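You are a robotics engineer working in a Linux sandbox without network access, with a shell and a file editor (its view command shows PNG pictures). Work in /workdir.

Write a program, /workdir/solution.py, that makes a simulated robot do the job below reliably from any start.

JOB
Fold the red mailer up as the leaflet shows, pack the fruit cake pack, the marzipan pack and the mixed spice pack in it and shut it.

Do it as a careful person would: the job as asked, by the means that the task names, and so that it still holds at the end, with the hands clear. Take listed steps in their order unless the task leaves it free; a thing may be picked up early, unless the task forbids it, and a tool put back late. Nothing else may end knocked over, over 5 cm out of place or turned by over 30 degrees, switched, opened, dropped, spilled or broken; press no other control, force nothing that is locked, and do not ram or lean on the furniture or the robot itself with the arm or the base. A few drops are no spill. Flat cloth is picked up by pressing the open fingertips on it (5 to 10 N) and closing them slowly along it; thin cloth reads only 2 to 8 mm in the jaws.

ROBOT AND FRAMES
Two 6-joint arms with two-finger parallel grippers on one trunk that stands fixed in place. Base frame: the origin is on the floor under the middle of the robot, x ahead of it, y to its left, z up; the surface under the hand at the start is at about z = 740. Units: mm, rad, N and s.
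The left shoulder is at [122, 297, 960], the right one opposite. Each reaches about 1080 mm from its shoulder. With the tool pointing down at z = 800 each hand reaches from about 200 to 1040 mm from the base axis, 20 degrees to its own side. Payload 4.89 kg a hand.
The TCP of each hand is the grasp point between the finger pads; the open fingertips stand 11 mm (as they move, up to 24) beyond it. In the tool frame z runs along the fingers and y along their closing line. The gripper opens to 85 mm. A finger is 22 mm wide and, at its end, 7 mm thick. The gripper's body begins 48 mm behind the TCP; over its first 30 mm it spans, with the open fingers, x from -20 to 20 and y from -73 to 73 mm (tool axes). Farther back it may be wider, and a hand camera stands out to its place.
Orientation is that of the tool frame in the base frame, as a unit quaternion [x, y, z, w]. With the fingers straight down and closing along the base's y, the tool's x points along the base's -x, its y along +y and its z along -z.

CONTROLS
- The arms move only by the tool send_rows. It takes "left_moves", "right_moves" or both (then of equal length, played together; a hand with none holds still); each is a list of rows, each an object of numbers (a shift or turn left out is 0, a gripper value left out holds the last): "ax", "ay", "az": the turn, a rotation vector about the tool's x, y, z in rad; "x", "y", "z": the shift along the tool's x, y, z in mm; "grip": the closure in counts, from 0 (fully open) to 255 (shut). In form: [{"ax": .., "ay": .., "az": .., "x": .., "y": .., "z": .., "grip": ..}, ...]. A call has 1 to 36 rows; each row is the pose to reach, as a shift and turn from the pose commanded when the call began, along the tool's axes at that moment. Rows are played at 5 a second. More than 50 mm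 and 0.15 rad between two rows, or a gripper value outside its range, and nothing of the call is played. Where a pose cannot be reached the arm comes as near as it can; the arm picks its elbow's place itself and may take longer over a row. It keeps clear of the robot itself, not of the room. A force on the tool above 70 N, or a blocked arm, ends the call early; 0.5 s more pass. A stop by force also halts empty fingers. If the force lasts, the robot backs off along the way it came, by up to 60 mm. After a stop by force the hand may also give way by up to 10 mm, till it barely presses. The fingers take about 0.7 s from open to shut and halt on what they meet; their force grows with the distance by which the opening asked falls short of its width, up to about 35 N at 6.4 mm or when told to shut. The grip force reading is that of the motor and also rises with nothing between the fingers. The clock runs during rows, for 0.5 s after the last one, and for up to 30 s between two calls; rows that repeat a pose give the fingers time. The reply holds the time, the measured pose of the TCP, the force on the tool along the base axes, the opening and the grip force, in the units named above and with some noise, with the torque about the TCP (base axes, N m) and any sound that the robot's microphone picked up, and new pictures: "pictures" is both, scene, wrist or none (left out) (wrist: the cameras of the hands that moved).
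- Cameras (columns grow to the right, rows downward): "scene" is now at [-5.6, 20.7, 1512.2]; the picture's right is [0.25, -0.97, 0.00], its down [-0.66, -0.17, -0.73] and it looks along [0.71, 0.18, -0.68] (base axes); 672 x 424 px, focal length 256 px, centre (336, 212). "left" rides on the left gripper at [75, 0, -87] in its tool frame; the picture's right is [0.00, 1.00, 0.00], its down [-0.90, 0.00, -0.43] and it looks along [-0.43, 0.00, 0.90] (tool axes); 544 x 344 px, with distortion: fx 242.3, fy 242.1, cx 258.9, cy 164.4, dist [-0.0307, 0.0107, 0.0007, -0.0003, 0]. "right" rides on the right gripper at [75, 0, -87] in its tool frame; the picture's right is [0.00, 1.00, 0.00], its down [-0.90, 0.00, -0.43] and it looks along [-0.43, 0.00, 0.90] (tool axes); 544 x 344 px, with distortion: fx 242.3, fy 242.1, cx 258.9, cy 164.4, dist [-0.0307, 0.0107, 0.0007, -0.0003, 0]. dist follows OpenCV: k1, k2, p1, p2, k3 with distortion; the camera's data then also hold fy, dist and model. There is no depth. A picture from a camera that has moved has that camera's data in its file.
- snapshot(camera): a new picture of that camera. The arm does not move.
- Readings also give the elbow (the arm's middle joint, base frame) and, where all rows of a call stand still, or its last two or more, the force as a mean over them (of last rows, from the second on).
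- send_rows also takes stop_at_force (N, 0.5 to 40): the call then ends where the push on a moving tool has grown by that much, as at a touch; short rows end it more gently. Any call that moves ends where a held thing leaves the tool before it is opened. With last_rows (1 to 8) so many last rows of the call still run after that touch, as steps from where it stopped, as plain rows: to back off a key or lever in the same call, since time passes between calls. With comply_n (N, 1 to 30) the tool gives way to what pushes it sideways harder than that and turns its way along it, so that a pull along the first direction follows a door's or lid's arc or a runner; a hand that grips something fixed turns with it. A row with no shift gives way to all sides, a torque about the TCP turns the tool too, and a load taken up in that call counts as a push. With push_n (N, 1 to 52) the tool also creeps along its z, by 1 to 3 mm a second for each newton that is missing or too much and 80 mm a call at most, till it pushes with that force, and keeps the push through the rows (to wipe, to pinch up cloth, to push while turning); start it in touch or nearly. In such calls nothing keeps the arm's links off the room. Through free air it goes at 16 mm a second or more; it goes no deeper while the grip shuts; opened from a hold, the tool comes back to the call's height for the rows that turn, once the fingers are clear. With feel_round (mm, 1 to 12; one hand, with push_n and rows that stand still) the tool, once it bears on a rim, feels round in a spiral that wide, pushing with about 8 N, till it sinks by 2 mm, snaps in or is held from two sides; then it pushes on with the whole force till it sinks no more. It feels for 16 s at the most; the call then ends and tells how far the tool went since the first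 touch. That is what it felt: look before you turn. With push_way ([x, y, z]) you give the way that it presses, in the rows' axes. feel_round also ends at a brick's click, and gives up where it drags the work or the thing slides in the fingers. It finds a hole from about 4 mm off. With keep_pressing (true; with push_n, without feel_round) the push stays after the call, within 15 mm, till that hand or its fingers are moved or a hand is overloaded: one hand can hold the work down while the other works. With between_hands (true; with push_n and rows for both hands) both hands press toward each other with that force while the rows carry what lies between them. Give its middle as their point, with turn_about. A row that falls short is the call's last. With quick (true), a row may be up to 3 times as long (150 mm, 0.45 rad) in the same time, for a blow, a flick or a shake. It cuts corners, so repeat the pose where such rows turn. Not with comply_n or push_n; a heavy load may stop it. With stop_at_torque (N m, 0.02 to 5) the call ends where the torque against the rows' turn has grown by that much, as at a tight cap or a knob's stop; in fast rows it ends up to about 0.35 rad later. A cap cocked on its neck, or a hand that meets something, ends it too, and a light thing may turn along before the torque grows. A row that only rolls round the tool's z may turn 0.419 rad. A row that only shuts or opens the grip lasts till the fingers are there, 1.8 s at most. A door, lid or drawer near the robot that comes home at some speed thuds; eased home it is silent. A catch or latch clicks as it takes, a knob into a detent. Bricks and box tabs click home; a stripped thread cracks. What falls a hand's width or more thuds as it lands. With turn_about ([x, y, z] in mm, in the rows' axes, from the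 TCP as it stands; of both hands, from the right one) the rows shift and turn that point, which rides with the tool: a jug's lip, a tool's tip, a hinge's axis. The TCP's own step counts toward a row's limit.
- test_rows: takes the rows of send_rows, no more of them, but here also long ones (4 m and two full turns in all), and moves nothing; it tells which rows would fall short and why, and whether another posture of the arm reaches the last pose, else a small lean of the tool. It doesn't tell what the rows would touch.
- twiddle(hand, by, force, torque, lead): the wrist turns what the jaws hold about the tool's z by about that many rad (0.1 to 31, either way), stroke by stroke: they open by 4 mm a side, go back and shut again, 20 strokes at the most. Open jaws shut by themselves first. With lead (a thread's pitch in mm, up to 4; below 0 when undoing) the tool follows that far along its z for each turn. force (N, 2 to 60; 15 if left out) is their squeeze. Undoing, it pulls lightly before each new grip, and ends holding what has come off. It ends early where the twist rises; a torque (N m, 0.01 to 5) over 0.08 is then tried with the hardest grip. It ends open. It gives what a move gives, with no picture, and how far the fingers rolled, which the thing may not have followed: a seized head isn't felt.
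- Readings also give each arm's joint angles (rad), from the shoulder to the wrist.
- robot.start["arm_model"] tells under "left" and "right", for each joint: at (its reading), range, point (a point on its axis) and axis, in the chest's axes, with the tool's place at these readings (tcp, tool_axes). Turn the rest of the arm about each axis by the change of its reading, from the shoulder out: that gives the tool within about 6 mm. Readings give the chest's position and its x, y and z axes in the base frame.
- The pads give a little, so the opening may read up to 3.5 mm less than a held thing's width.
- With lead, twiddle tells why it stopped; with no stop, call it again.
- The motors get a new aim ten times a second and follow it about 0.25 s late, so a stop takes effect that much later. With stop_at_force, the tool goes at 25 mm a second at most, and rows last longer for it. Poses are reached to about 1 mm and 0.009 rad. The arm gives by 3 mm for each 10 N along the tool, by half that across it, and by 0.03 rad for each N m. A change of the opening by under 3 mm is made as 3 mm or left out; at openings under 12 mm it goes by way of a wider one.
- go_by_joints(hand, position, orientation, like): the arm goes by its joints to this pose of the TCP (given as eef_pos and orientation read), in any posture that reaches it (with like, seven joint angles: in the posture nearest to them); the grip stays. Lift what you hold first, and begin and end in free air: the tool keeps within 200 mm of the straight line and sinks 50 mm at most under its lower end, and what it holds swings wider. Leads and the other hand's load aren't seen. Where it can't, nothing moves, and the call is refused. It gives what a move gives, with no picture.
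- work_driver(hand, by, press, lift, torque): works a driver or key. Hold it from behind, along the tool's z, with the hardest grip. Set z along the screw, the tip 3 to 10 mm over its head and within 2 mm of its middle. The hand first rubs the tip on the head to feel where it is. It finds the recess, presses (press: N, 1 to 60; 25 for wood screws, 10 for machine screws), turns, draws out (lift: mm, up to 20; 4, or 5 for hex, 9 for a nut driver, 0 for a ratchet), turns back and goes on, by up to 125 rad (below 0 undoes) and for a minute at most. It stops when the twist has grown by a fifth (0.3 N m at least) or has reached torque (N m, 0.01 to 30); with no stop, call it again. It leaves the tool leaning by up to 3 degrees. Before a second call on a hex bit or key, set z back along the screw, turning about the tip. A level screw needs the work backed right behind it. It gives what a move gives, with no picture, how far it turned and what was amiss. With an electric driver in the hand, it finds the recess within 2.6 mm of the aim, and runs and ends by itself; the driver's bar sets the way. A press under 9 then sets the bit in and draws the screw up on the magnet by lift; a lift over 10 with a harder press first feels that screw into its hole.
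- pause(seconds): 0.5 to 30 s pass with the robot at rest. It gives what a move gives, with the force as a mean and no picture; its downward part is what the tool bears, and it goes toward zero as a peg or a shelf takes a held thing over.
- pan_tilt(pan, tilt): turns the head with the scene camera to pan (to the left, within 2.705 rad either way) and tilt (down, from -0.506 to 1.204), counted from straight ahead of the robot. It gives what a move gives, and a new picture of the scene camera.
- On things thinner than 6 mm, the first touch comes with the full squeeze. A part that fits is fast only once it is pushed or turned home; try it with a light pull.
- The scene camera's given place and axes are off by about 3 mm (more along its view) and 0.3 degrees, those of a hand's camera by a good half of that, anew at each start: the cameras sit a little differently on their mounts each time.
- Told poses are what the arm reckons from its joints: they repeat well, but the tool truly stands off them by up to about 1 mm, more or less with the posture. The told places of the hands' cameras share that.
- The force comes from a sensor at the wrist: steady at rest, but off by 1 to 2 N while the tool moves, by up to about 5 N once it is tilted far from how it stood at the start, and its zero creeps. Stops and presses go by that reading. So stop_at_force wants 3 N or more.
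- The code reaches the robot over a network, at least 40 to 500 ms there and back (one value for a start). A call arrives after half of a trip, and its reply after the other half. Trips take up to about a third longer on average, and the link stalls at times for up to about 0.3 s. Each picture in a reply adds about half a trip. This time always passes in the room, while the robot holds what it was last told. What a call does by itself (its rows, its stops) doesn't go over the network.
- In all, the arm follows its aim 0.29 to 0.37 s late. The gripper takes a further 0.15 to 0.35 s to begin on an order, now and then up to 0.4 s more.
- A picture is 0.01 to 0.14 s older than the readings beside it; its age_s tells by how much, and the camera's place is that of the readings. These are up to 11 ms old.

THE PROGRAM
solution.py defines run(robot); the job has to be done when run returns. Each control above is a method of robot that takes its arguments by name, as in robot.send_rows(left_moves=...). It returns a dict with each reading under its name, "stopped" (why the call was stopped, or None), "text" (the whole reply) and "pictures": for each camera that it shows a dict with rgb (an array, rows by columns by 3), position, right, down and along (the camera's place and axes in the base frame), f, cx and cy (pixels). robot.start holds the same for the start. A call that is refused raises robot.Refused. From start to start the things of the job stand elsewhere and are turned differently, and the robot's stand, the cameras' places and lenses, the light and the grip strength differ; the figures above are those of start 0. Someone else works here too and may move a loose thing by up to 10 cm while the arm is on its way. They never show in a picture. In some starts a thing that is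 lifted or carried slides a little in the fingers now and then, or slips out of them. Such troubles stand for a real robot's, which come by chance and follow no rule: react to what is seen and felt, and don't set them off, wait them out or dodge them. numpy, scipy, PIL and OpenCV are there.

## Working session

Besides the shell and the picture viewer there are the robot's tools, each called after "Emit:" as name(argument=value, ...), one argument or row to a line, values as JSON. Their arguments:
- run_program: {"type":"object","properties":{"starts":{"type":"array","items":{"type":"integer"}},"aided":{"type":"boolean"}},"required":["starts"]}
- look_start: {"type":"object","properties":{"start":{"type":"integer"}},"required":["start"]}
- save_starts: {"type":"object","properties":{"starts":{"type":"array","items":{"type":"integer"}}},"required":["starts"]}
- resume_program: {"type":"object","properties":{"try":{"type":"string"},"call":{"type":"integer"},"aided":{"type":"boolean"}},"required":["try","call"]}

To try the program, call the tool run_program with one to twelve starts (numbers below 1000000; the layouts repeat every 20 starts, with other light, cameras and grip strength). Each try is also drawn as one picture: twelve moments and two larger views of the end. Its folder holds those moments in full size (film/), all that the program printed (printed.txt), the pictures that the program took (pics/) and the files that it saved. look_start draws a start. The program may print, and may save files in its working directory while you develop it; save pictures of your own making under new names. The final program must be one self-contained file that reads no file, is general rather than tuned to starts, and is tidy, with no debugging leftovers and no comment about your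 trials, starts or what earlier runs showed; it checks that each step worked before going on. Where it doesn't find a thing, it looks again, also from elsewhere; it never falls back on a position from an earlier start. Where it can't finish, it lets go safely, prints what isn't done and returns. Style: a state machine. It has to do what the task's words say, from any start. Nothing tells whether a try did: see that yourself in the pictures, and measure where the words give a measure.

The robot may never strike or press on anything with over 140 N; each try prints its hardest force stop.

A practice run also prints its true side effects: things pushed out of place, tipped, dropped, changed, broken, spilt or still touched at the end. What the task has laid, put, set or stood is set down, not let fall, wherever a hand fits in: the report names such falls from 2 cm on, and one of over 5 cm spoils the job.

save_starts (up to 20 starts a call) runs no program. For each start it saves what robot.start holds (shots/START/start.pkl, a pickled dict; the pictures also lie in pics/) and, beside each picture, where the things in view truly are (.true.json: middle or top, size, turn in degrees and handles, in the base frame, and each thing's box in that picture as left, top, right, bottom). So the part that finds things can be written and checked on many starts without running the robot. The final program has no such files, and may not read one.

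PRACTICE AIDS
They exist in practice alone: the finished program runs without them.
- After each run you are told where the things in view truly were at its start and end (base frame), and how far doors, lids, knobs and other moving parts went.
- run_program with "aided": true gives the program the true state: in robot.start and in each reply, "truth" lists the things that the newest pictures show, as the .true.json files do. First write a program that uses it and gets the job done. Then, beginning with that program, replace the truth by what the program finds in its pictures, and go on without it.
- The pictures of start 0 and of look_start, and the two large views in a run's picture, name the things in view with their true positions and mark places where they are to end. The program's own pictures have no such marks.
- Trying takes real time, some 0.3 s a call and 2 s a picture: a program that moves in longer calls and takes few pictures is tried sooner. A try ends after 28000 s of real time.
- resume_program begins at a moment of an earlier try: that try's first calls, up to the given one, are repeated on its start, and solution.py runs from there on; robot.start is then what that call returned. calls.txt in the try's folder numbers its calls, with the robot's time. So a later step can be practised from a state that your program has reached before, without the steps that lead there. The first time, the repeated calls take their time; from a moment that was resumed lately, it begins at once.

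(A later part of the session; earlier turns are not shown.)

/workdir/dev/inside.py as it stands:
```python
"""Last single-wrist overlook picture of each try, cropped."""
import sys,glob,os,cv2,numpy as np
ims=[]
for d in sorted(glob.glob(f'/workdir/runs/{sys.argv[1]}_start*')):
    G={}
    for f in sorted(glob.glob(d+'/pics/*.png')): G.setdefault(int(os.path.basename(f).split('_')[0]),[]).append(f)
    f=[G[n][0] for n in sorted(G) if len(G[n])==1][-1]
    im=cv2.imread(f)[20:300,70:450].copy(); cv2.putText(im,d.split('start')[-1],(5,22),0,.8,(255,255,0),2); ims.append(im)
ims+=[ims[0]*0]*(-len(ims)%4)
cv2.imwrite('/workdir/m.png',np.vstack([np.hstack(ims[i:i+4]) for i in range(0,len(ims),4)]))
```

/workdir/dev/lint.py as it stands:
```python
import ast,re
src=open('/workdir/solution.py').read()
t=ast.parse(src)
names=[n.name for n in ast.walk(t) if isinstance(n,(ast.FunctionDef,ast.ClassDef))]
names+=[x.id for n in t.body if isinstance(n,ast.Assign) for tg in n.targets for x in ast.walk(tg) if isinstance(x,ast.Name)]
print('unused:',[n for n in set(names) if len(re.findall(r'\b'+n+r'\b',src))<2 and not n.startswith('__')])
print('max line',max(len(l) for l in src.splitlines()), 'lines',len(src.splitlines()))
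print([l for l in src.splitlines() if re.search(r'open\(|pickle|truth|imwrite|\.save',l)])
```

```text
truly, at the start (base frame, mm): red mailer middle [747.0, 296.0, 741.0], turned -58.0 degrees; fruit cake pack middle [741.0, 609.0, 755.0], turned 31.0 degrees; red mailer inside top [751.0, 298.0, 743.0], turned -58.0 degrees; marzipan pack middle [695.0, 4.0, 749.0], turned -84.0 degrees; mixed spice pack middle [1021.0, 125.0, 750.0], turned 134.0 degrees; red mailer left inner wall middle [649.0, 455.0, 741.0], turned to 0.0 degrees (shut 90.0, open 0.0); red mailer left wall top middle [666.0, 428.0, 741.0], turned to 0.0 degrees (shut 90.0, open 0.0); red mailer left outer wall middle [683.0, 400.0, 741.0], turned to -0.0 degrees (shut 90.0, open 0.0); red mailer left front ear middle [612.0, 349.0, 741.0], turned to -0.0 degrees (shut 90.0, open 0.0); red mailer left back ear middle [760.0, 441.0, 741.0], turned to 0.0 degrees (shut 90.0, open 0.0); red mailer right front ear middle [735.0, 152.0, 741.0], turned to -0.0 degrees (shut 90.0, open 0.0); red mailer front wall middle [673.0, 250.0, 741.0], turned to 0.0 degrees (shut 90.0, open 0.0); red mailer left lid wing middle [842.0, 477.0, 741.0], turned to 0.0 degrees (shut 90.0, open 0.0)
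truly, at the end (base frame, mm): red mailer left wall top middle [681.0, 225.0, 799.0], turned to 92.3 degrees (shut 90.0, open 0.0); red mailer right wall top middle [716.0, 48.0, 799.0], turned to 92.2 degrees (shut 90.0, open 0.0); red mailer left outer wall middle [681.0, 229.0, 771.0], turned to 89.5 degrees (shut 90.0, open 0.0); red mailer left lid wing middle [683.0, 218.0, 776.0], turned to 88.9 degrees (shut 90.0, open 0.0); red mailer right outer wall middle [717.0, 45.0, 771.0], turned to 89.5 degrees (shut 90.0, open 0.0); red mailer right lid wing middle [715.0, 56.0, 776.0], turned to 89.6 degrees (shut 90.0, open 0.0); red mailer left inner wall middle [682.0, 221.0, 771.0], turned to 87.0 degrees (shut 90.0, open 0.0); red mailer right inner wall middle [715.0, 52.0, 771.0], turned to 87.1 degrees (shut 90.0, open 0.0); red mailer lid middle [699.0, 137.0, 797.0], turned to 91.4 degrees (shut 90.0, open 0.0); red mailer back wall middle [756.0, 148.0, 771.0], turned to 90.9 degrees (shut 90.0, open 0.0); red mailer front wall middle [640.0, 125.0, 770.0], turned to 89.3 degrees (shut 90.0, open 0.0)
truly, parts that move: red mailer left inner wall turns from 90 (shut) to 0 (open) degrees: 0 at the start, 0 to 130.4 on the way, 87 at the end; red mailer left wall top turns from 90 (shut) to 0 (open) degrees: 0 at the start, 0 to 94.4 on the way, 92.3 at the end; red mailer left outer wall turns from 90 (shut) to 0 (open) degrees: -0 at the start, -0 to 97.5 on the way, 89.5 at the end; red mailer left front ear turns from 90 (shut) to 0 (open) degrees: -0 at the start, -37.6 to 159.9 on the way, 89.5 at the end; red mailer left back ear turns from 90 (shut) to 0 (open) degrees: 0 at the start, -13.3 to 161.5 on the way, 89.5 at the end; red mailer right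 front ear turns from 90 (shut) to 0 (open) degrees: -0 at the start, -37.6 to 157.3 on the way, 89.5 at the end; red mailer front wall turns from 90 (shut) to 0 (open) degrees: 0 at the start, 0 to 149.3 on the way, 89.3 at the end; red mailer left lid wing turns from 90 (shut) to 0 (open) degrees: 0 at the start, 0 to 155.7 on the way, 88.9 at the end
Setback in making room round the mailer: the marzipan pack is not in the fingers
The mailer is folded, packed and shut.

start 187: the program ran to its end; ended at 916 s after 299 calls; force stops 0; side effects: none; picture: runs/067_start187/film.png
truly, at the start (base frame, mm): red mailer middle [723.0, 275.0, 741.0], turned -156.0 degrees; fruit cake pack middle [933.0, 521.0, 755.0], turned 163.0 degrees; red mailer inside top [725.0, 272.0, 743.0], turned -156.0 degrees; marzipan pack middle [487.0, 111.0, 749.0], turned 3.0 degrees; mixed spice pack middle [635.0, -28.0, 750.0], turned -24.0 degrees; red mailer right lid wing middle [701.0, 73.0, 741.0], turned to 0.0 degrees (shut 90.0, open 0.0); red mailer right back ear middle [653.0, 149.0, 741.0], turned to 0.0 degrees (shut 90.0, open 0.0); red mailer right inner wall middle [553.0, 199.0, 741.0], turned to 0.0 degrees (shut 90.0, open 0.0); red mailer right wall top middle [582.0, 212.0, 741.0], turned to 0.0 degrees (shut 90.0, open 0.0); red mailer right front ear middle [582.0, 307.0, 741.0], turned to -0.0 degrees (shut 90.0, open 0.0); red mailer right outer wall middle [611.0, 225.0, 741.0], turned to -0.0 degrees (shut 90.0, open 0.0); red mailer lid middle [795.0, 116.0, 741.0], turned to -0.0 degrees (shut 90.0, open 0.0); red mailer front wall middle [687.0, 355.0, 741.0], turned to 0.0 degrees (shut 90.0, open 0.0); red mailer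 tuck flap middle [828.0, 41.0, 741.0], turned to -0.0 degrees (shut 90.0, open 0.0); red mailer back wall middle [759.0, 195.0, 741.0], turned to -0.0 degrees (shut 90.0, open 0.0); red mailer left front ear middle [794.0, 402.0, 741.0], turned to -0.0 degrees (shut 90.0, open 0.0)
truly, at the end (base frame, mm): red mailer left wall top middle [641.0, 256.0, 799.0], turned to 92.7 degrees (shut 90.0, open 0.0); red mailer right wall top middle [677.0, 79.0, 799.0], turned to 92.5 degrees (shut 90.0, open 0.0); red mailer left outer wall middle [640.0, 259.0, 771.0], turned to 89.5 degrees (shut 90.0, open 0.0); red mailer left lid wing middle [643.0, 248.0, 776.0], turned to 89.6 degrees (shut 90.0, open 0.0); red mailer right outer wall middle [678.0, 76.0, 771.0], turned to 89.5 degrees (shut 90.0, open 0.0); red mailer right lid wing middle [676.0, 88.0, 776.0], turned to 90.4 degrees (shut 90.0, open 0.0); red mailer left inner wall middle [642.0, 252.0, 771.0], turned to 86.6 degrees (shut 90.0, open 0.0); red mailer right inner wall middle [676.0, 83.0, 771.0], turned to 86.8 degrees (shut 90.0, open 0.0); red mailer lid middle [660.0, 168.0, 797.0], turned to 91.5 degrees (shut 90.0, open 0.0); red mailer front wall middle [601.0, 156.0, 770.0], turned to 89.6 degrees (shut 90.0, open 0.0); red mailer back wall middle [716.0, 179.0, 771.0], turned to 90.8 degrees (shut 90.0, open 0.0)
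truly, parts that move: red mailer right lid wing turns from 90 (shut) to 0 (open) degrees: 0 at the start, 0 to 155.7 on the way, 90.4 at the end; red mailer right back ear turns from 90 (shut) to 0 (open) degrees: 0 at the start, -14.8 to 159.5 on the way, 89.5 at the end; red mailer right inner wall turns from 90 (shut) to 0 (open) degrees: 0 at the start, 0 to 131.4 on the way, 86.8 at the end; red mailer right wall top turns from 90 (shut) to 0 (open) degrees: 0 at the start, 0 to 94.6 on the way, 92.5 at the end; red mailer right front ear turns from 90 (shut) to 0 (open) degrees: -0 at the start, -39.3 to 157.7 on the way, 89.5 at the end; red mailer right outer wall turns from 90 (shut) to 0 (open) degrees: -0 at the start, -0.1 to 97.4 on the way, 89.5 at the end; red mailer lid turns from 90 (shut) to 0 (open) degrees: -0 at the start, -53.8 to 91.5 on the way, 91.5 at the end; red mailer front wall turns from 90 (shut) to 0 (open) degrees: 0 at the start, 0 to 149.7 on the way, 89.6 at the end
Setback in making room round the mailer: stopped in row 10 (left hand): the held thing left the tool; the commanded pose is now the measured one
The mailer is folded, packed and shut.

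start 191: the program ran to its end; ended at 996 s after 325 calls; force stops 0; side effects: none; picture: runs/067_start191/film.png
truly, at the start (base frame, mm): red mailer middle [900.0, 211.0, 741.0], turned 79.0 degrees; fruit cake pack middle [949.0, 473.0, 755.0], turned 109.0 degrees; red mailer inside top [896.0, 212.0, 743.0], turned 79.0 degrees; marzipan pack middle [659.0, 7.0, 749.0], turned -54.0 degrees; mixed spice pack middle [506.0, -68.0, 750.0], turned 105.0 degrees; red mailer right lid wing middle [747.0, 346.0, 741.0], turned to 0.0 degrees (shut 90.0, open 0.0); red mailer tuck flap middle [648.0, 260.0, 741.0], turned to -0.0 degrees (shut 90.0, open 0.0); red mailer lid middle [729.0, 245.0, 741.0], turned to -0.0 degrees (shut 90.0, open 0.0); red mailer right back ear middle [837.0, 342.0, 741.0], turned to 0.0 degrees (shut 90.0, open 0.0); red mailer left lid wing middle [708.0, 143.0, 741.0], turned to 0.0 degrees (shut 90.0, open 0.0); red mailer left back ear middle [793.0, 114.0, 741.0], turned to 0.0 degrees (shut 90.0, open 0.0); red mailer back wall middle [813.0, 228.0, 741.0], turned to -0.0 degrees (shut 90.0, open 0.0); red mailer left inner wall middle [864.0, 28.0, 741.0], turned to 0.0 degrees (shut 90.0, open 0.0); red mailer right inner wall middle [936.0, 394.0, 741.0], turned to 0.0 degrees (shut 90.0, open 0.0); red mailer right wall top middle [930.0, 363.0, 741.0], turned to 0.0 degrees (shut 90.0, open 0.0)
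truly, at the end (base frame, mm): red mailer left wall top middle [640.0, 268.0, 799.0], turned to 92.5 degrees (shut 90.0, open 0.0); red mailer right wall top middle [677.0, 91.0, 799.0], turned to 91.9 degrees (shut 90.0, open 0.0); red mailer left outer wall middle [639.0, 271.0, 771.0], turned to 89.5 degrees (shut 90.0, open 0.0); red mailer left lid wing middle [642.0, 260.0, 776.0], turned to 88.9 degrees (shut 90.0, open 0.0); red mailer right outer wall middle [678.0, 88.0, 771.0], turned to 89.5 degrees (shut 90.0, open 0.0); red mailer right lid wing middle [676.0, 99.0, 776.0], turned to 89.8 degrees (shut 90.0, open 0.0); red mailer left inner wall middle [641.0, 264.0, 771.0], turned to 86.8 degrees (shut 90.0, open 0.0); red mailer right inner wall middle [677.0, 95.0, 771.0], turned to 87.4 degrees (shut 90.0, open 0.0); red mailer lid middle [659.0, 180.0, 797.0], turned to 91.5 degrees (shut 90.0, open 0.0); red mailer back wall middle [716.0, 192.0, 771.0], turned to 90.8 degrees (shut 90.0, open 0.0); red mailer front wall middle [601.0, 167.0, 770.0], turned to 89.4 degrees (shut 90.0, open 0.0)
truly, parts that move: red mailer right lid wing turns from 90 (shut) to 0 (open) degrees: 0 at the start, 0 to 155.1 on the way, 89.8 at the end; red mailer tuck flap turns from 90 (shut) to 0 (open) degrees: -0 at the start, -0 to 109.7 on the way, 88.1 at the end; red mailer lid turns from 90 (shut) to 0 (open) degrees: -0 at the start, -54.4 to 91.5 on the way, 91.5 at the end; red mailer right back ear turns from 90 (shut) to 0 (open) degrees: 0 at the start, -13.8 to 161 on the way, 89.5 at the end; red mailer left lid wing turns from 90 (shut) to 0 (open) degrees: 0 at the start, -0.2 to 152.7 on the way, 88.9 at the end; red mailer left back ear turns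 from 90 (shut) to 0 (open) degrees: 0 at the start, -13.8 to 160.6 on the way, 89.5 at the end; red mailer back wall turns from 90 (shut) to 0 (open) degrees: -0 at the start, -0 to 141.4 on the way, 90.8 at the end; red mailer left inner wall turns from 90 (shut) to 0 (open) degrees: 0 at the start, -0.4 to 130.7 on the way, 86.8 at the end
Setback in packing: stopped in row 17 (right hand): the held thing left the tool; the commanded pose is now the measured one
The mailer is folded, packed and shut.

start 194: the program ran to its end; ended at 984 s after 323 calls; force stops 0; side effects: none; picture: runs/067_start194/film.png
truly, at the start (base frame, mm): red mailer middle [819.0, 316.0, 741.0], turned -151.0 degrees; fruit cake pack middle [909.0, 534.0, 755.0], turned -121.0 degrees; red mailer inside top [821.0, 312.0, 743.0], turned -151.0 degrees; marzipan pack middle [589.0, 142.0, 749.0], turned 91.0 degrees; mixed spice pack middle [695.0, 70.0, 750.0], turned -174.0 degrees; red mailer right inner wall middle [655.0, 226.0, 741.0], turned to 0.0 degrees (shut 90.0, open 0.0); red mailer right wall top middle [683.0, 241.0, 741.0], turned to 0.0 degrees (shut 90.0, open 0.0); red mailer right back ear middle [759.0, 184.0, 741.0], turned to 0.0 degrees (shut 90.0, open 0.0); red mailer right lid wing middle [812.0, 112.0, 741.0], turned to 0.0 degrees (shut 90.0, open 0.0); red mailer right outer wall middle [712.0, 257.0, 741.0], turned to -0.0 degrees (shut 90.0, open 0.0); red mailer right front ear middle [676.0, 336.0, 741.0], turned to -0.0 degrees (shut 90.0, open 0.0); red mailer front wall middle [777.0, 393.0, 741.0], turned to 0.0 degrees (shut 90.0, open 0.0); red mailer back wall middle [861.0, 238.0, 741.0], turned to -0.0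 degrees (shut 90.0, open 0.0); red mailer lid middle [903.0, 162.0, 741.0], turned to -0.0 degrees (shut 90.0, open 0.0)
truly, at the end (base frame, mm): red mailer left wall top middle [646.0, 262.0, 799.0], turned to 92.7 degrees (shut 90.0, open 0.0); red mailer right wall top middle [681.0, 85.0, 799.0], turned to 92.2 degrees (shut 90.0, open 0.0); red mailer left outer wall middle [645.0, 265.0, 771.0], turned to 89.5 degrees (shut 90.0, open 0.0); red mailer left lid wing middle [648.0, 254.0, 776.0], turned to 90.3 degrees (shut 90.0, open 0.0); red mailer right outer wall middle [681.0, 82.0, 771.0], turned to 89.5 degrees (shut 90.0, open 0.0); red mailer right lid wing middle [679.0, 93.0, 776.0], turned to 88.9 degrees (shut 90.0, open 0.0); red mailer left inner wall middle [647.0, 258.0, 771.0], turned to 86.6 degrees (shut 90.0, open 0.0); red mailer right inner wall middle [680.0, 89.0, 771.0], turned to 87.1 degrees (shut 90.0, open 0.0); red mailer lid middle [664.0, 174.0, 797.0], turned to 91.5 degrees (shut 90.0, open 0.0); red mailer back wall middle [721.0, 185.0, 771.0], turned to 90.8 degrees (shut 90.0, open 0.0); red mailer front wall middle [605.0, 162.0, 770.0], turned to 89.6 degrees (shut 90.0, open 0.0); mailer leaflet middle [1076.0, -15.0, 873.0], turned -135.0 degrees
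truly, parts that move: red mailer right inner wall turns from 90 (shut) to 0 (open) degrees: 0 at the start, 0 to 129.8 on the way, 87.1 at the end; red mailer right wall top turns from 90 (shut) to 0 (open) degrees: 0 at the start, 0 to 94.3 on the way, 92.2 at the end; red mailer right back ear turns from 90 (shut) to 0 (open) degrees: 0 at the start, -10.8 to 157.2 on the way, 89.5 at the end; red mailer right lid wing turns from 90 (shut) to 0 (open) degrees: 0 at the start, 0 to 152.7 on the way, 88.9 at the end; red mailer right outer wall turns from 90 (shut) to 0 (open) degrees: -0 at the start, -0.1 to 94.2 on the way, 89.5 at the end; red mailer right front ear turns from 90 (shut) to 0 (open) degrees: -0 at the start, -45.6 to 156.4 on the way, 89.5 at the end; red mailer front wall turns from 90 (shut) to 0 (open) degrees: 0 at the start, 0 to 151.3 on the way, 89.6 at the end; red mailer back wall turns from 90 (shut) to 0 (open) degrees: -0 at the start, -0 to 139.9 on the way, 90.8 at the end
Setback in packing: the marzipan pack is not in the fingers
The mailer is folded, packed and shut.

start 195: the program ran to its end; ended at 1055 s after 328 calls; force stops 0; side effects: none; picture: runs/067_start195/film.png
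truly, at the start (base frame, mm): red mailer middle [785.0, 315.0, 741.0], turned -105.0 degrees; fruit cake pack middle [1023.0, 483.0, 755.0], turned -63.0 degrees; red mailer inside top [789.0, 314.0, 743.0], turned -105.0 degrees; marzipan pack middle [548.0, 98.0, 749.0], turned -162.0 degrees; mixed spice pack middle [572.0, -119.0, 750.0], turned 132.0 degrees; red mailer front wall middle [700.0, 337.0, 741.0], turned to 0.0 degrees (shut 90.0, open 0.0); red mailer right front ear middle [672.0, 224.0, 741.0], turned to -0.0 degrees (shut 90.0, open 0.0); red mailer left front ear middle [730.0, 449.0, 741.0], turned to -0.0 degrees (shut 90.0, open 0.0); red mailer right inner wall middle [738.0, 134.0, 741.0], turned to 0.0 degrees (shut 90.0, open 0.0); red mailer right wall top middle [746.0, 165.0, 741.0], turned to 0.0 degrees (shut 90.0, open 0.0)
truly, at the end (base frame, mm): red mailer left wall top middle [648.0, 260.0, 799.0], turned to 92.3 degrees (shut 90.0, open 0.0); red mailer right wall top middle [682.0, 83.0, 799.0], turned to 91.4 degrees (shut 90.0, open 0.0); red mailer left outer wall middle [647.0, 264.0, 771.0], turned to 89.5 degrees (shut 90.0, open 0.0); red mailer left lid wing middle [650.0, 252.0, 776.0], turned to 90.7 degrees (shut 90.0, open 0.0); red mailer right outer wall middle [682.0, 80.0, 771.0], turned to 89.5 degrees (shut 90.0, open 0.0); red mailer left inner wall middle [648.0, 257.0, 771.0], turned to 87.0 degrees (shut 90.0, open 0.0); red mailer right lid wing middle [680.0, 92.0, 776.0], turned to 91.0 degrees (shut 90.0, open 0.0); red mailer right inner wall middle [681.0, 87.0, 771.0], turned to 87.9 degrees (shut 90.0, open 0.0); red mailer lid middle [665.0, 172.0, 797.0], turned to 91.5 degrees (shut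 90.0, open 0.0); red mailer front wall middle [606.0, 161.0, 770.0], turned to 89.3 degrees (shut 90.0, open 0.0); red mailer back wall middle [722.0, 183.0, 771.0], turned to 90.8 degrees (shut 90.0, open 0.0)
truly, parts that move: red mailer front wall turns from 90 (shut) to 0 (open) degrees: 0 at the start, 0 to 154.4 on the way, 89.3 at the end; red mailer right front ear turns from 90 (shut) to 0 (open) degrees: -0 at the start, -56.9 to 157.4 on the way, 89.5 at the end; red mailer left front ear turns from 90 (shut) to 0 (open) degrees: -0 at the start, -56.9 to 157.1 on the way, 89.5 at the end; red mailer right inner wall turns from 90 (shut) to 0 (open) degrees: 0 at the start, 0 to 131.2 on the way, 87.9 at the end; red mailer right wall top turns from 90 (shut) to 0 (open) degrees: 0 at the start, 0 to 93.9 on the way, 91.4 at the end; red mailer right outer wall turns from 90 (shut) to 0 (open) degrees: -0 at the start, -0 to 97 on the way, 89.5 at the end; red mailer left inner wall turns from 90 (shut) to 0 (open) degrees: 0 at the start, 0 to 129.6 on the way, 87 at the end; red mailer left wall top turns from 90 (shut) to 0 (open) degrees: 0 at the start, 0 to 94.7 on the way, 92.3 at the end
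Setback in making room round the mailer: the fruit cake pack is not in the fingers
Setback in making room round the mailer: the fingers met the fruit cake pack
The mailer is folded, packed and shut.

start 197: the program ran to its end; ended at 954 s after 304 calls; force stops 0; side effects: none; picture: runs/067_start197/film.png
truly, at the start (base frame, mm): red mailer middle [780.0, 335.0, 741.0], turned 151.0 degrees; fruit cake pack middle [736.0, 669.0, 755.0], turned -105.0 degrees; red mailer inside top [778.0, 332.0, 743.0], turned 151.0 degrees; marzipan pack middle [913.0, -13.0, 749.0], turned 43.0 degrees; mixed spice pack middle [751.0, 19.0, 750.0], turned -161.0 degrees; red mailer right inner wall middle [616.0, 425.0, 741.0], turned to 0.0 degrees (shut 90.0, open 0.0); red mailer right wall top middle [644.0, 410.0, 741.0], turned to 0.0 degrees (shut 90.0, open 0.0); red mailer right back ear middle [636.0, 315.0, 741.0], turned to 0.0 degrees (shut 90.0, open 0.0); red mailer right outer wall middle [673.0, 394.0, 741.0], turned to -0.0 degrees (shut 90.0, open 0.0); red mailer right lid wing middle [604.0, 231.0, 741.0], turned to 0.0 degrees (shut 90.0, open 0.0); red mailer right front ear middle [720.0, 467.0, 741.0], turned to -0.0 degrees (shut 90.0, open 0.0); red mailer tuck flap middle [656.0, 110.0, 741.0], turned to -0.0 degrees (shut 90.0, open 0.0); red mailer back wall middle [737.0, 258.0, 741.0], turned to -0.0 degrees (shut 90.0, open 0.0); red mailer lid middle [696.0, 183.0, 741.0], turned to -0.0 degrees (shut 90.0, open 0.0); red mailer front wall middle [822.0, 412.0, 741.0], turned to 0.0 degrees (shut 90.0, open 0.0); red mailer left lid wing middle [785.0, 131.0, 741.0], turned to 0.0 degrees (shut 90.0, open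 0.0)
truly, at the end (base frame, mm): red mailer left wall top middle [673.0, 234.0, 799.0], turned to 92.5 degrees (shut 90.0, open 0.0); red mailer right wall top middle [710.0, 57.0, 799.0], turned to 92.3 degrees (shut 90.0, open 0.0); red mailer left outer wall middle [672.0, 237.0, 771.0], turned to 89.5 degrees (shut 90.0, open 0.0); red mailer right outer wall middle [711.0, 54.0, 771.0], turned to 89.5 degrees (shut 90.0, open 0.0); red mailer left lid wing middle [675.0, 226.0, 776.0], turned to 88.9 degrees (shut 90.0, open 0.0); red mailer right lid wing middle [709.0, 65.0, 776.0], turned to 90.1 degrees (shut 90.0, open 0.0); red mailer left inner wall middle [674.0, 230.0, 771.0], turned to 86.8 degrees (shut 90.0, open 0.0); red mailer right inner wall middle [709.0, 61.0, 771.0], turned to 87.0 degrees (shut 90.0, open 0.0); red mailer lid middle [692.0, 145.0, 797.0], turned to 91.5 degrees (shut 90.0, open 0.0); red mailer back wall middle [749.0, 157.0, 771.0], turned to 90.8 degrees (shut 90.0, open 0.0); red mailer front wall middle [633.0, 133.0, 770.0], turned to 89.4 degrees (shut 90.0, open 0.0)
truly, parts that move: red mailer right inner wall turns from 90 (shut) to 0 (open) degrees: 0 at the start, 0 to 132.7 on the way, 87 at the end; red mailer right wall top turns from 90 (shut) to 0 (open) degrees: 0 at the start, 0 to 94.5 on the way, 92.3 at the end; red mailer right back ear turns from 90 (shut) to 0 (open) degrees: 0 at the start, -12.4 to 159 on the way, 89.5 at the end; red mailer right outer wall turns from 90 (shut) to 0 (open) degrees: -0 at the start, -0.2 to 97.9 on the way, 89.5 at the end; red mailer right lid wing turns from 90 (shut) to 0 (open) degrees: 0 at the start, 0 to 154.9 on the way, 90.1 at the end; red mailer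 right front ear turns from 90 (shut) to 0 (open) degrees: -0 at the start, -40.7 to 156.7 on the way, 89.5 at the end; red mailer tuck flap turns from 90 (shut) to 0 (open) degrees: -0 at the start, -0 to 108.5 on the way, 88 at the end; red mailer back wall turns from 90 (shut) to 0 (open) degrees: -0 at the start, -0 to 140.7 on the way, 90.8 at the end
The mailer is folded, packed and shut.

start 198: the program ran to its end; ended at 996 s after 312 calls; force stops 0; side effects: none; picture: runs/067_start198/film.png
truly, at the start (base frame, mm): red mailer middle [794.0, 299.0, 741.0], turned -143.0 degrees; fruit cake pack middle [1037.0, 453.0, 755.0], turned -23.0 degrees; red mailer inside top [797.0, 295.0, 743.0], turned -143.0 degrees; marzipan pack middle [631.0, 27.0, 749.0], turned -56.0 degrees; mixed spice pack middle [760.0, 42.0, 750.0], turned 117.0 degrees; red mailer right front ear middle [649.0, 298.0, 741.0], turned to -0.0 degrees (shut 90.0, open 0.0); red mailer front wall middle [741.0, 369.0, 741.0], turned to 0.0 degrees (shut 90.0, open 0.0); red mailer right wall top middle [671.0, 205.0, 741.0], turned to 0.0 degrees (shut 90.0, open 0.0); red mailer right outer wall middle [697.0, 225.0, 741.0], turned to -0.0 degrees (shut 90.0, open 0.0); red mailer right inner wall middle [646.0, 186.0, 741.0], turned to 0.0 degrees (shut 90.0, open 0.0); red mailer left front ear middle [834.0, 438.0, 741.0], turned to -0.0 degrees (shut 90.0, open 0.0); red mailer right back ear middle [754.0, 159.0, 741.0], turned to 0.0 degrees (shut 90.0, open 0.0); red mailer right lid wing middle [818.0, 96.0, 741.0], turned to 0.0 degrees (shut 90.0, open 0.0)
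truly, at the end (base frame, mm): red mailer left wall top middle [645.0, 263.0, 799.0], turned to 92.4 degrees (shut 90.0, open 0.0); red mailer right wall top middle [679.0, 86.0, 799.0], turned to 91.6 degrees (shut 90.0, open 0.0); red mailer left outer wall middle [644.0, 266.0, 771.0], turned to 89.5 degrees (shut 90.0, open 0.0); red mailer left lid wing middle [646.0, 255.0, 776.0], turned to 89.0 degrees (shut 90.0, open 0.0); red mailer right outer wall middle [680.0, 82.0, 771.0], turned to 89.5 degrees (shut 90.0, open 0.0); red mailer left inner wall middle [645.0, 259.0, 771.0], turned to 86.9 degrees (shut 90.0, open 0.0); red mailer right lid wing middle [678.0, 94.0, 776.0], turned to 89.3 degrees (shut 90.0, open 0.0); red mailer right inner wall middle [679.0, 89.0, 771.0], turned to 87.7 degrees (shut 90.0, open 0.0); red mailer lid middle [663.0, 174.0, 797.0], turned to 91.5 degrees (shut 90.0, open 0.0); red mailer back wall middle [719.0, 185.0, 771.0], turned to 90.8 degrees (shut 90.0, open 0.0); red mailer front wall middle [604.0, 163.0, 770.0], turned to 89.3 degrees (shut 90.0, open 0.0); mailer leaflet middle [1072.0, -22.0, 873.0], turned -133.0 degrees
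truly, parts that move: red mailer right front ear turns from 90 (shut) to 0 (open) degrees: -0 at the start, -37.5 to 155.5 on the way, 89.5 at the end; red mailer front wall turns from 90 (shut) to 0 (open) degrees: 0 at the start, 0 to 149.3 on the way, 89.3 at the end; red mailer right wall top turns from 90 (shut) to 0 (open) degrees: 0 at the start, 0 to 93.8 on the way, 91.6 at the end; red mailer right outer wall turns from 90 (shut) to 0 (open) degrees: -0 at the start, -0.1 to 95.6 on the way, 89.5 at the end; red mailer right inner wall turns from 90 (shut) to 0 (open) degrees: 0 at the start, 0 to 132.5 on the way, 87.7 at the end; red mailer left front ear turns from 90 (shut) to 0 (open) degrees: -0 at the start, -37.5 to 160.2 on the way, 89.5 at the end; red mailer right back ear turns from 90 (shut) to 0 (open) degrees: 0 at the start, -12 to 159.1 on the way, 89.5 at the end; red mailer right lid wing turns from 90 (shut) to 0 (open) degrees: 0 at the start, 0 to 153.6 on the way, 89.3 at the end
The mailer is folded, packed and shut.

start 201: the program ran to its end; ended at 1035 s after 322 calls; force stops 0; side effects: none; picture: runs/067_start201/film.png
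truly, at the start (base frame, mm): red mailer middle [826.0, 331.0, 741.0], turned -30.0 degrees; fruit cake pack middle [763.0, 662.0, 755.0], turned 138.0 degrees; red mailer inside top [828.0, 335.0, 743.0], turned -30.0 degrees; marzipan pack middle [669.0, 51.0, 749.0], turned -53.0 degrees; mixed spice pack middle [891.0, 15.0, 750.0], turned 153.0 degrees; red mailer left inner wall middle [664.0, 425.0, 741.0], turned to 0.0 degrees (shut 90.0, open 0.0); red mailer left wall top middle [692.0, 409.0, 741.0], turned to 0.0 degrees (shut 90.0, open 0.0); red mailer left outer wall middle [720.0, 393.0, 741.0], turned to -0.0 degrees (shut 90.0, open 0.0); red mailer left back ear middle [769.0, 465.0, 741.0], turned to 0.0 degrees (shut 90.0, open 0.0); red mailer left front ear middle [682.0, 315.0, 741.0], turned to -0.0 degrees (shut 90.0, open 0.0); red mailer left lid wing middle [825.0, 535.0, 741.0], turned to 0.0 degrees (shut 90.0, open 0.0); red mailer back wall middle [870.0, 407.0, 741.0], turned to -0.0 degrees (shut 90.0, open 0.0); red mailer lid middle [914.0, 482.0, 741.0], turned to -0.0 degrees (shut 90.0, open 0.0); red mailer front wall middle [781.0, 255.0, 741.0], turned to 0.0 degrees (shut 90.0, open 0.0); red mailer tuck flap middle [955.0, 553.0, 741.0], turned to -0.0 degrees (shut 90.0, open 0.0)
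truly, at the end (base frame, mm): red mailer left wall top middle [680.0, 231.0, 799.0], turned to 92.5 degrees (shut 90.0, open 0.0); red mailer right wall top middle [711.0, 54.0, 799.0], turned to 92.4 degrees (shut 90.0, open 0.0); red mailer left outer wall middle [679.0, 234.0, 771.0], turned to 89.5 degrees (shut 90.0, open 0.0); red mailer left lid wing middle [681.0, 224.0, 776.0], turned to 89.1 degrees (shut 90.0, open 0.0); red mailer left inner wall middle [680.0, 227.0, 771.0], turned to 86.8 degrees (shut 90.0, open 0.0); red mailer right outer wall middle [712.0, 50.0, 771.0], turned to 89.5 degrees (shut 90.0, open 0.0); red mailer right lid wing middle [710.0, 61.0, 776.0], turned to 89.2 degrees (shut 90.0, open 0.0); red mailer right inner wall middle [710.0, 57.0, 771.0], turned to 86.9 degrees (shut 90.0, open 0.0); red mailer lid middle [696.0, 142.0, 797.0], turned to 91.5 degrees (shut 90.0, open 0.0); red mailer front wall middle [637.0, 132.0, 770.0], turned to 89.4 degrees (shut 90.0, open 0.0); red mailer back wall middle [753.0, 153.0, 771.0], turned to 90.8 degrees (shut 90.0, open 0.0)
truly, parts that move: red mailer left inner wall turns from 90 (shut) to 0 (open) degrees: 0 at the start, 0 to 128.9 on the way, 86.8 at the end; red mailer left wall top turns from 90 (shut) to 0 (open) degrees: 0 at the start, 0 to 94.4 on the way, 92.5 at the end; red mailer left outer wall turns from 90 (shut) to 0 (open) degrees: -0 at the start, -0.1 to 97.5 on the way, 89.5 at the end; red mailer left back ear turns from 90 (shut) to 0 (open) degrees: 0 at the start, -13.5 to 163.3 on the way, 89.5 at the end; red mailer left front ear turns from 90 (shut) to 0 (open) degrees: -0 at the start, -33.2 to 160.7 on the way, 89.5 at the end; red mailer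 left lid wing turns from 90 (shut) to 0 (open) degrees: 0 at the start, 0 to 153.5 on the way, 89.1 at the end; red mailer back wall turns from 90 (shut) to 0 (open) degrees: -0 at the start, -0 to 141.2 on the way, 90.8 at the end; red mailer lid turns from 90 (shut) to 0 (open) degrees: -0 at the start, -54 to 91.5 on the way, 91.5 at the end
The mailer is folded, packed and shut.

start 208: the program ran to its end; ended at 1142 s after 329 calls; force stops 0; side effects: none; picture: runs/067_start208/film.png
truly, at the start (base frame, mm): red mailer middle [872.0, 251.0, 741.0], turned 30.0 degrees; fruit cake pack middle [963.0, 487.0, 755.0], turned 11.0 degrees; red mailer inside top [870.0, 254.0, 743.0], turned 30.0 degrees; marzipan pack middle [649.0, 47.0, 749.0], turned 157.0 degrees; mixed spice pack middle [765.0, 13.0, 750.0], turned 22.0 degrees; red mailer left inner wall middle [710.0, 158.0, 741.0], turned to 0.0 degrees (shut 90.0, open 0.0); red mailer left wall top middle [738.0, 174.0, 741.0], turned to 0.0 degrees (shut 90.0, open 0.0); red mailer left front ear middle [815.0, 118.0, 741.0], turned to -0.0 degrees (shut 90.0, open 0.0); red mailer left outer wall middle [766.0, 190.0, 741.0], turned to -0.0 degrees (shut 90.0, open 0.0); red mailer left lid wing middle [695.0, 352.0, 741.0], turned to 0.0 degrees (shut 90.0, open 0.0); red mailer left back ear middle [728.0, 268.0, 741.0], turned to 0.0 degrees (shut 90.0, open 0.0); red mailer tuck flap middle [744.0, 474.0, 741.0], turned to -0.0 degrees (shut 90.0, open 0.0); red mailer lid middle [785.0, 402.0, 741.0], turned to -0.0 degrees (shut 90.0, open 0.0); red mailer front wall middle [916.0, 175.0, 741.0], turned to 0.0 degrees (shut 90.0, open 0.0)
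truly, at the end (base frame, mm): red mailer left wall top middle [628.0, 278.0, 799.0], turned to 92.6 degrees (shut 90.0, open 0.0); red mailer right wall top middle [663.0, 101.0, 799.0], turned to 92.0 degrees (shut 90.0, open 0.0); red mailer left outer wall middle [627.0, 281.0, 771.0], turned to 89.5 degrees (shut 90.0, open 0.0); red mailer left lid wing middle [630.0, 270.0, 776.0], turned to 89.4 degrees (shut 90.0, open 0.0); red mailer left inner wall middle [629.0, 274.0, 771.0], turned to 86.7 degrees (shut 90.0, open 0.0); red mailer right outer wall middle [664.0, 98.0, 771.0], turned to 89.5 degrees (shut 90.0, open 0.0); red mailer right lid wing middle [662.0, 109.0, 776.0], turned to 90.2 degrees (shut 90.0, open 0.0); red mailer right inner wall middle [663.0, 105.0, 771.0], turned to 87.3 degrees (shut 90.0, open 0.0); red mailer lid middle [646.0, 190.0, 797.0], turned to 91.4 degrees (shut 90.0, open 0.0); red mailer back wall middle [703.0, 201.0, 771.0], turned to 90.9 degrees (shut 90.0, open 0.0); red mailer front wall middle [587.0, 178.0, 770.0], turned to 89.4 degrees (shut 90.0, open 0.0)
truly, parts that move: red mailer left inner wall turns from 90 (shut) to 0 (open) degrees: 0 at the start, 0 to 130.8 on the way, 86.7 at the end; red mailer left wall top turns from 90 (shut) to 0 (open) degrees: 0 at the start, 0 to 94.6 on the way, 92.6 at the end; red mailer left front ear turns from 90 (shut) to 0 (open) degrees: -0 at the start, -35.5 to 163.1 on the way, 89.5 at the end; red mailer left outer wall turns from 90 (shut) to 0 (open) degrees: -0 at the start, -0.1 to 96.9 on the way, 89.5 at the end; red mailer left lid wing turns from 90 (shut) to 0 (open) degrees: 0 at the start, -0.2 to 153.2 on the way, 89.4 at the end; red mailer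 left back ear turns from 90 (shut) to 0 (open) degrees: 0 at the start, -10.1 to 161.3 on the way, 89.5 at the end; red mailer tuck flap turns from 90 (shut) to 0 (open) degrees: -0 at the start, -0 to 110.1 on the way, 88.1 at the end; red mailer lid turns from 90 (shut) to 0 (open) degrees: -0 at the start, -51.7 to 91.5 on the way, 91.4 at the end
The mailer is folded, packed and shut.
```

```bash
cd /workdir && cat src/*.py | diff - solution.py && echo SAME && python3 dev/lint.py; python3 dev/inside.py 067; ls -la m.png; wc -l solution.py
```

```text
SAME
unused: []
max line 126 lines 1859
[]
-rw-r--r-- 1 agent agent 1824490 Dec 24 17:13 m.png
1859 solution.py
```

View /workdir/m.png

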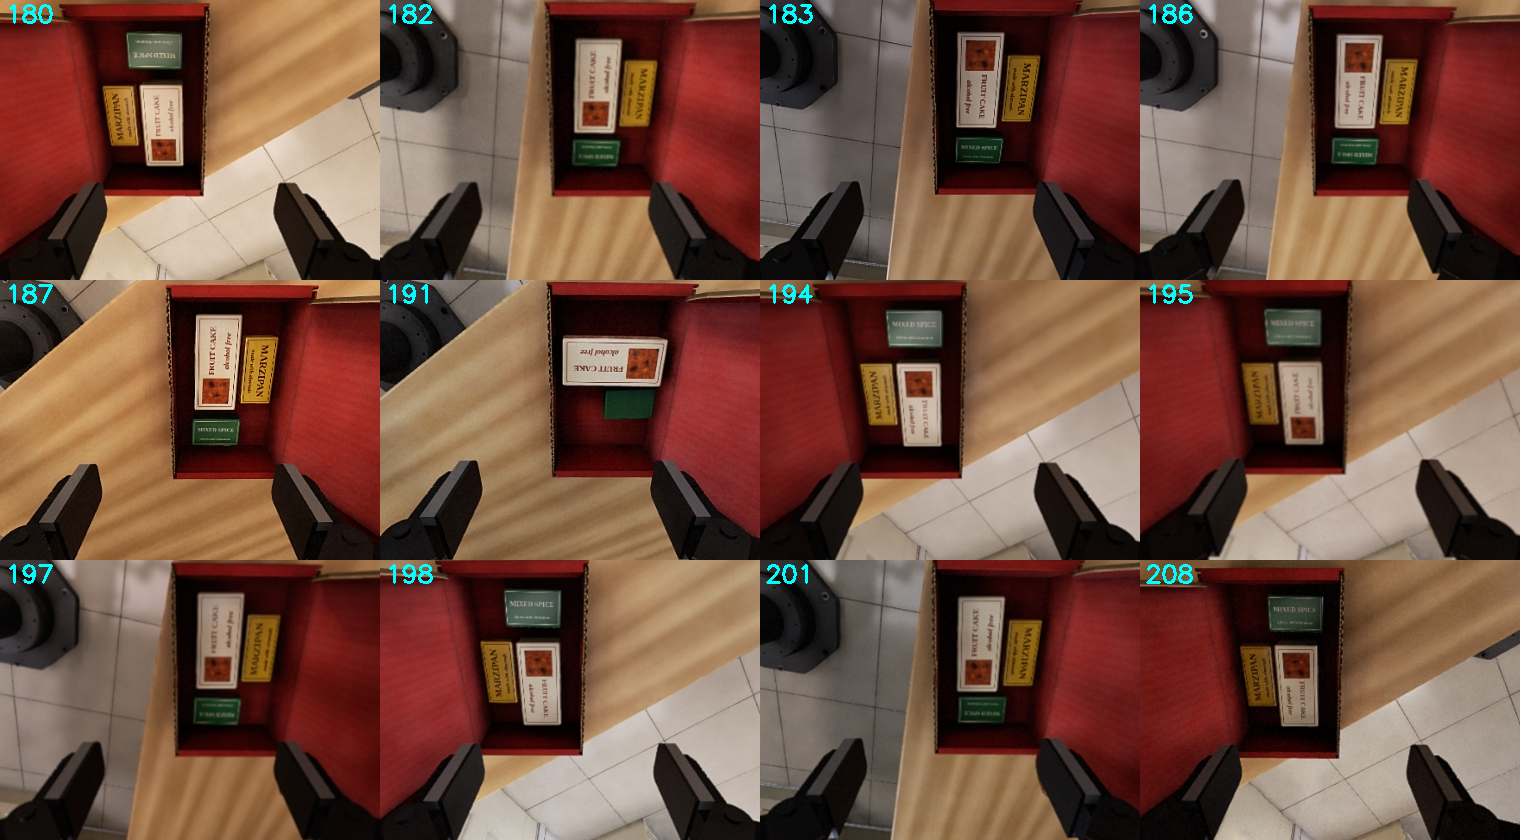

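```bash
cd /workdir && cat dev/inside.py; ls; ls -d */067* 2>/dev/null; ls tries 2>/dev/null | tail -30
```

```text
"""Last single-wrist overlook picture of each try, cropped."""
import sys,glob,os,cv2,numpy as np
ims=[]
for d in sorted(glob.glob(f'/workdir/runs/{sys.argv[1]}_start*')):
    G={}
    for f in sorted(glob.glob(d+'/pics/*.png')): G.setdefault(int(os.path.basename(f).split('_')[0]),[]).append(f)
    f=[G[n][0] for n in sorted(G) if len(G[n])==1][-1]
    im=cv2.imread(f)[20:300,70:450].copy(); cv2.putText(im,d.split('start')[-1],(5,22),0,.8,(255,255,0),2); ims.append(im)
ims+=[ims[0]*0]*(-len(ims)%4)
cv2.imwrite('/workdir/m.png',np.vstack([np.hstack(ims[i:i+4]) for i in range(0,len(ims),4)]))
MUJOCO_LOG.TXT
__pycache__
dev
g1.txt
g2.txt
m.png
m_scene.png
pics
runs
shots
solution.py
src
src_old
start0
v1.png
v2.png
runs/067_start180
runs/067_start182
runs/067_start183
runs/067_start186
runs/067_start187
runs/067_start191
runs/067_start194
runs/067_start195
runs/067_start197
runs/067_start198
runs/067_start201
runs/067_start208
```

```bash
cd /workdir/runs/067_start191 && ls . film; cat printed.txt; ls pics | grep png | tr '\n' ' '; for f in *.txt *.json; do echo "== $f"; wc $f; done
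```

```text
.:
calls.txt
film
film.png
pics
printed.txt
solution.py

film:
00_0s.png
01_54s.png
02_93s.png
03_163s.png
04_232s.png
05_347s.png
06_460s.png
07_606s.png
08_683s.png
09_812s.png
10_900s.png
11_996s.png
Setback in packing: stopped in row 17 (right hand): the held thing left the tool; the commanded pose is now the measured one
The mailer is folded, packed and shut.
000_left.png 000_right.png 000_scene.png 001_left.png 001_right.png 001_scene.png 006_left.png 017_left.png 017_right.png 017_scene.png 020_left.png 032_left.png 032_right.png 032_scene.png 037_right.png 049_left.png 049_right.png 049_scene.png 058_left.png 058_right.png 058_scene.png 066_left.png 066_right.png 066_scene.png 074_left.png 074_right.png 074_scene.png 077_right.png 077_scene.png 097_left.png 097_right.png 097_scene.png 107_left.png 107_right.png 107_scene.png 125_left.png 125_right.png 125_scene.png 137_left.png 137_right.png 137_scene.png 145_left.png 145_right.png 145_scene.png 159_left.png 159_right.png 159_scene.png 173_left.png 173_right.png 173_scene.png 191_left.png 191_right.png 191_scene.png 210_left.png 210_right.png 210_scene.png 228_left.png 228_scene.png 244_left.png 244_right.png 244_scene.png 264_left.png 264_right.png 264_scene.png 284_left.png 284_right.png 284_scene.png 302_left.png 302_right.png 302_scene.png 304_right.png 309_right.png 312_left.png 312_right.png 312_scene.png 315_right.png 316_right.png 321_right.png 327_right.png 330_left.png 335_left.png 341_left.png 343_left.png 343_right.png 343_scene.png 362_left.png 362_right.png 362_scene.png == calls.txt
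 325 1300 6946 calls.txt
== printed.txt
  2  30 164 printed.txt
== *.jsonwc: '*.json': No such file or directory
```

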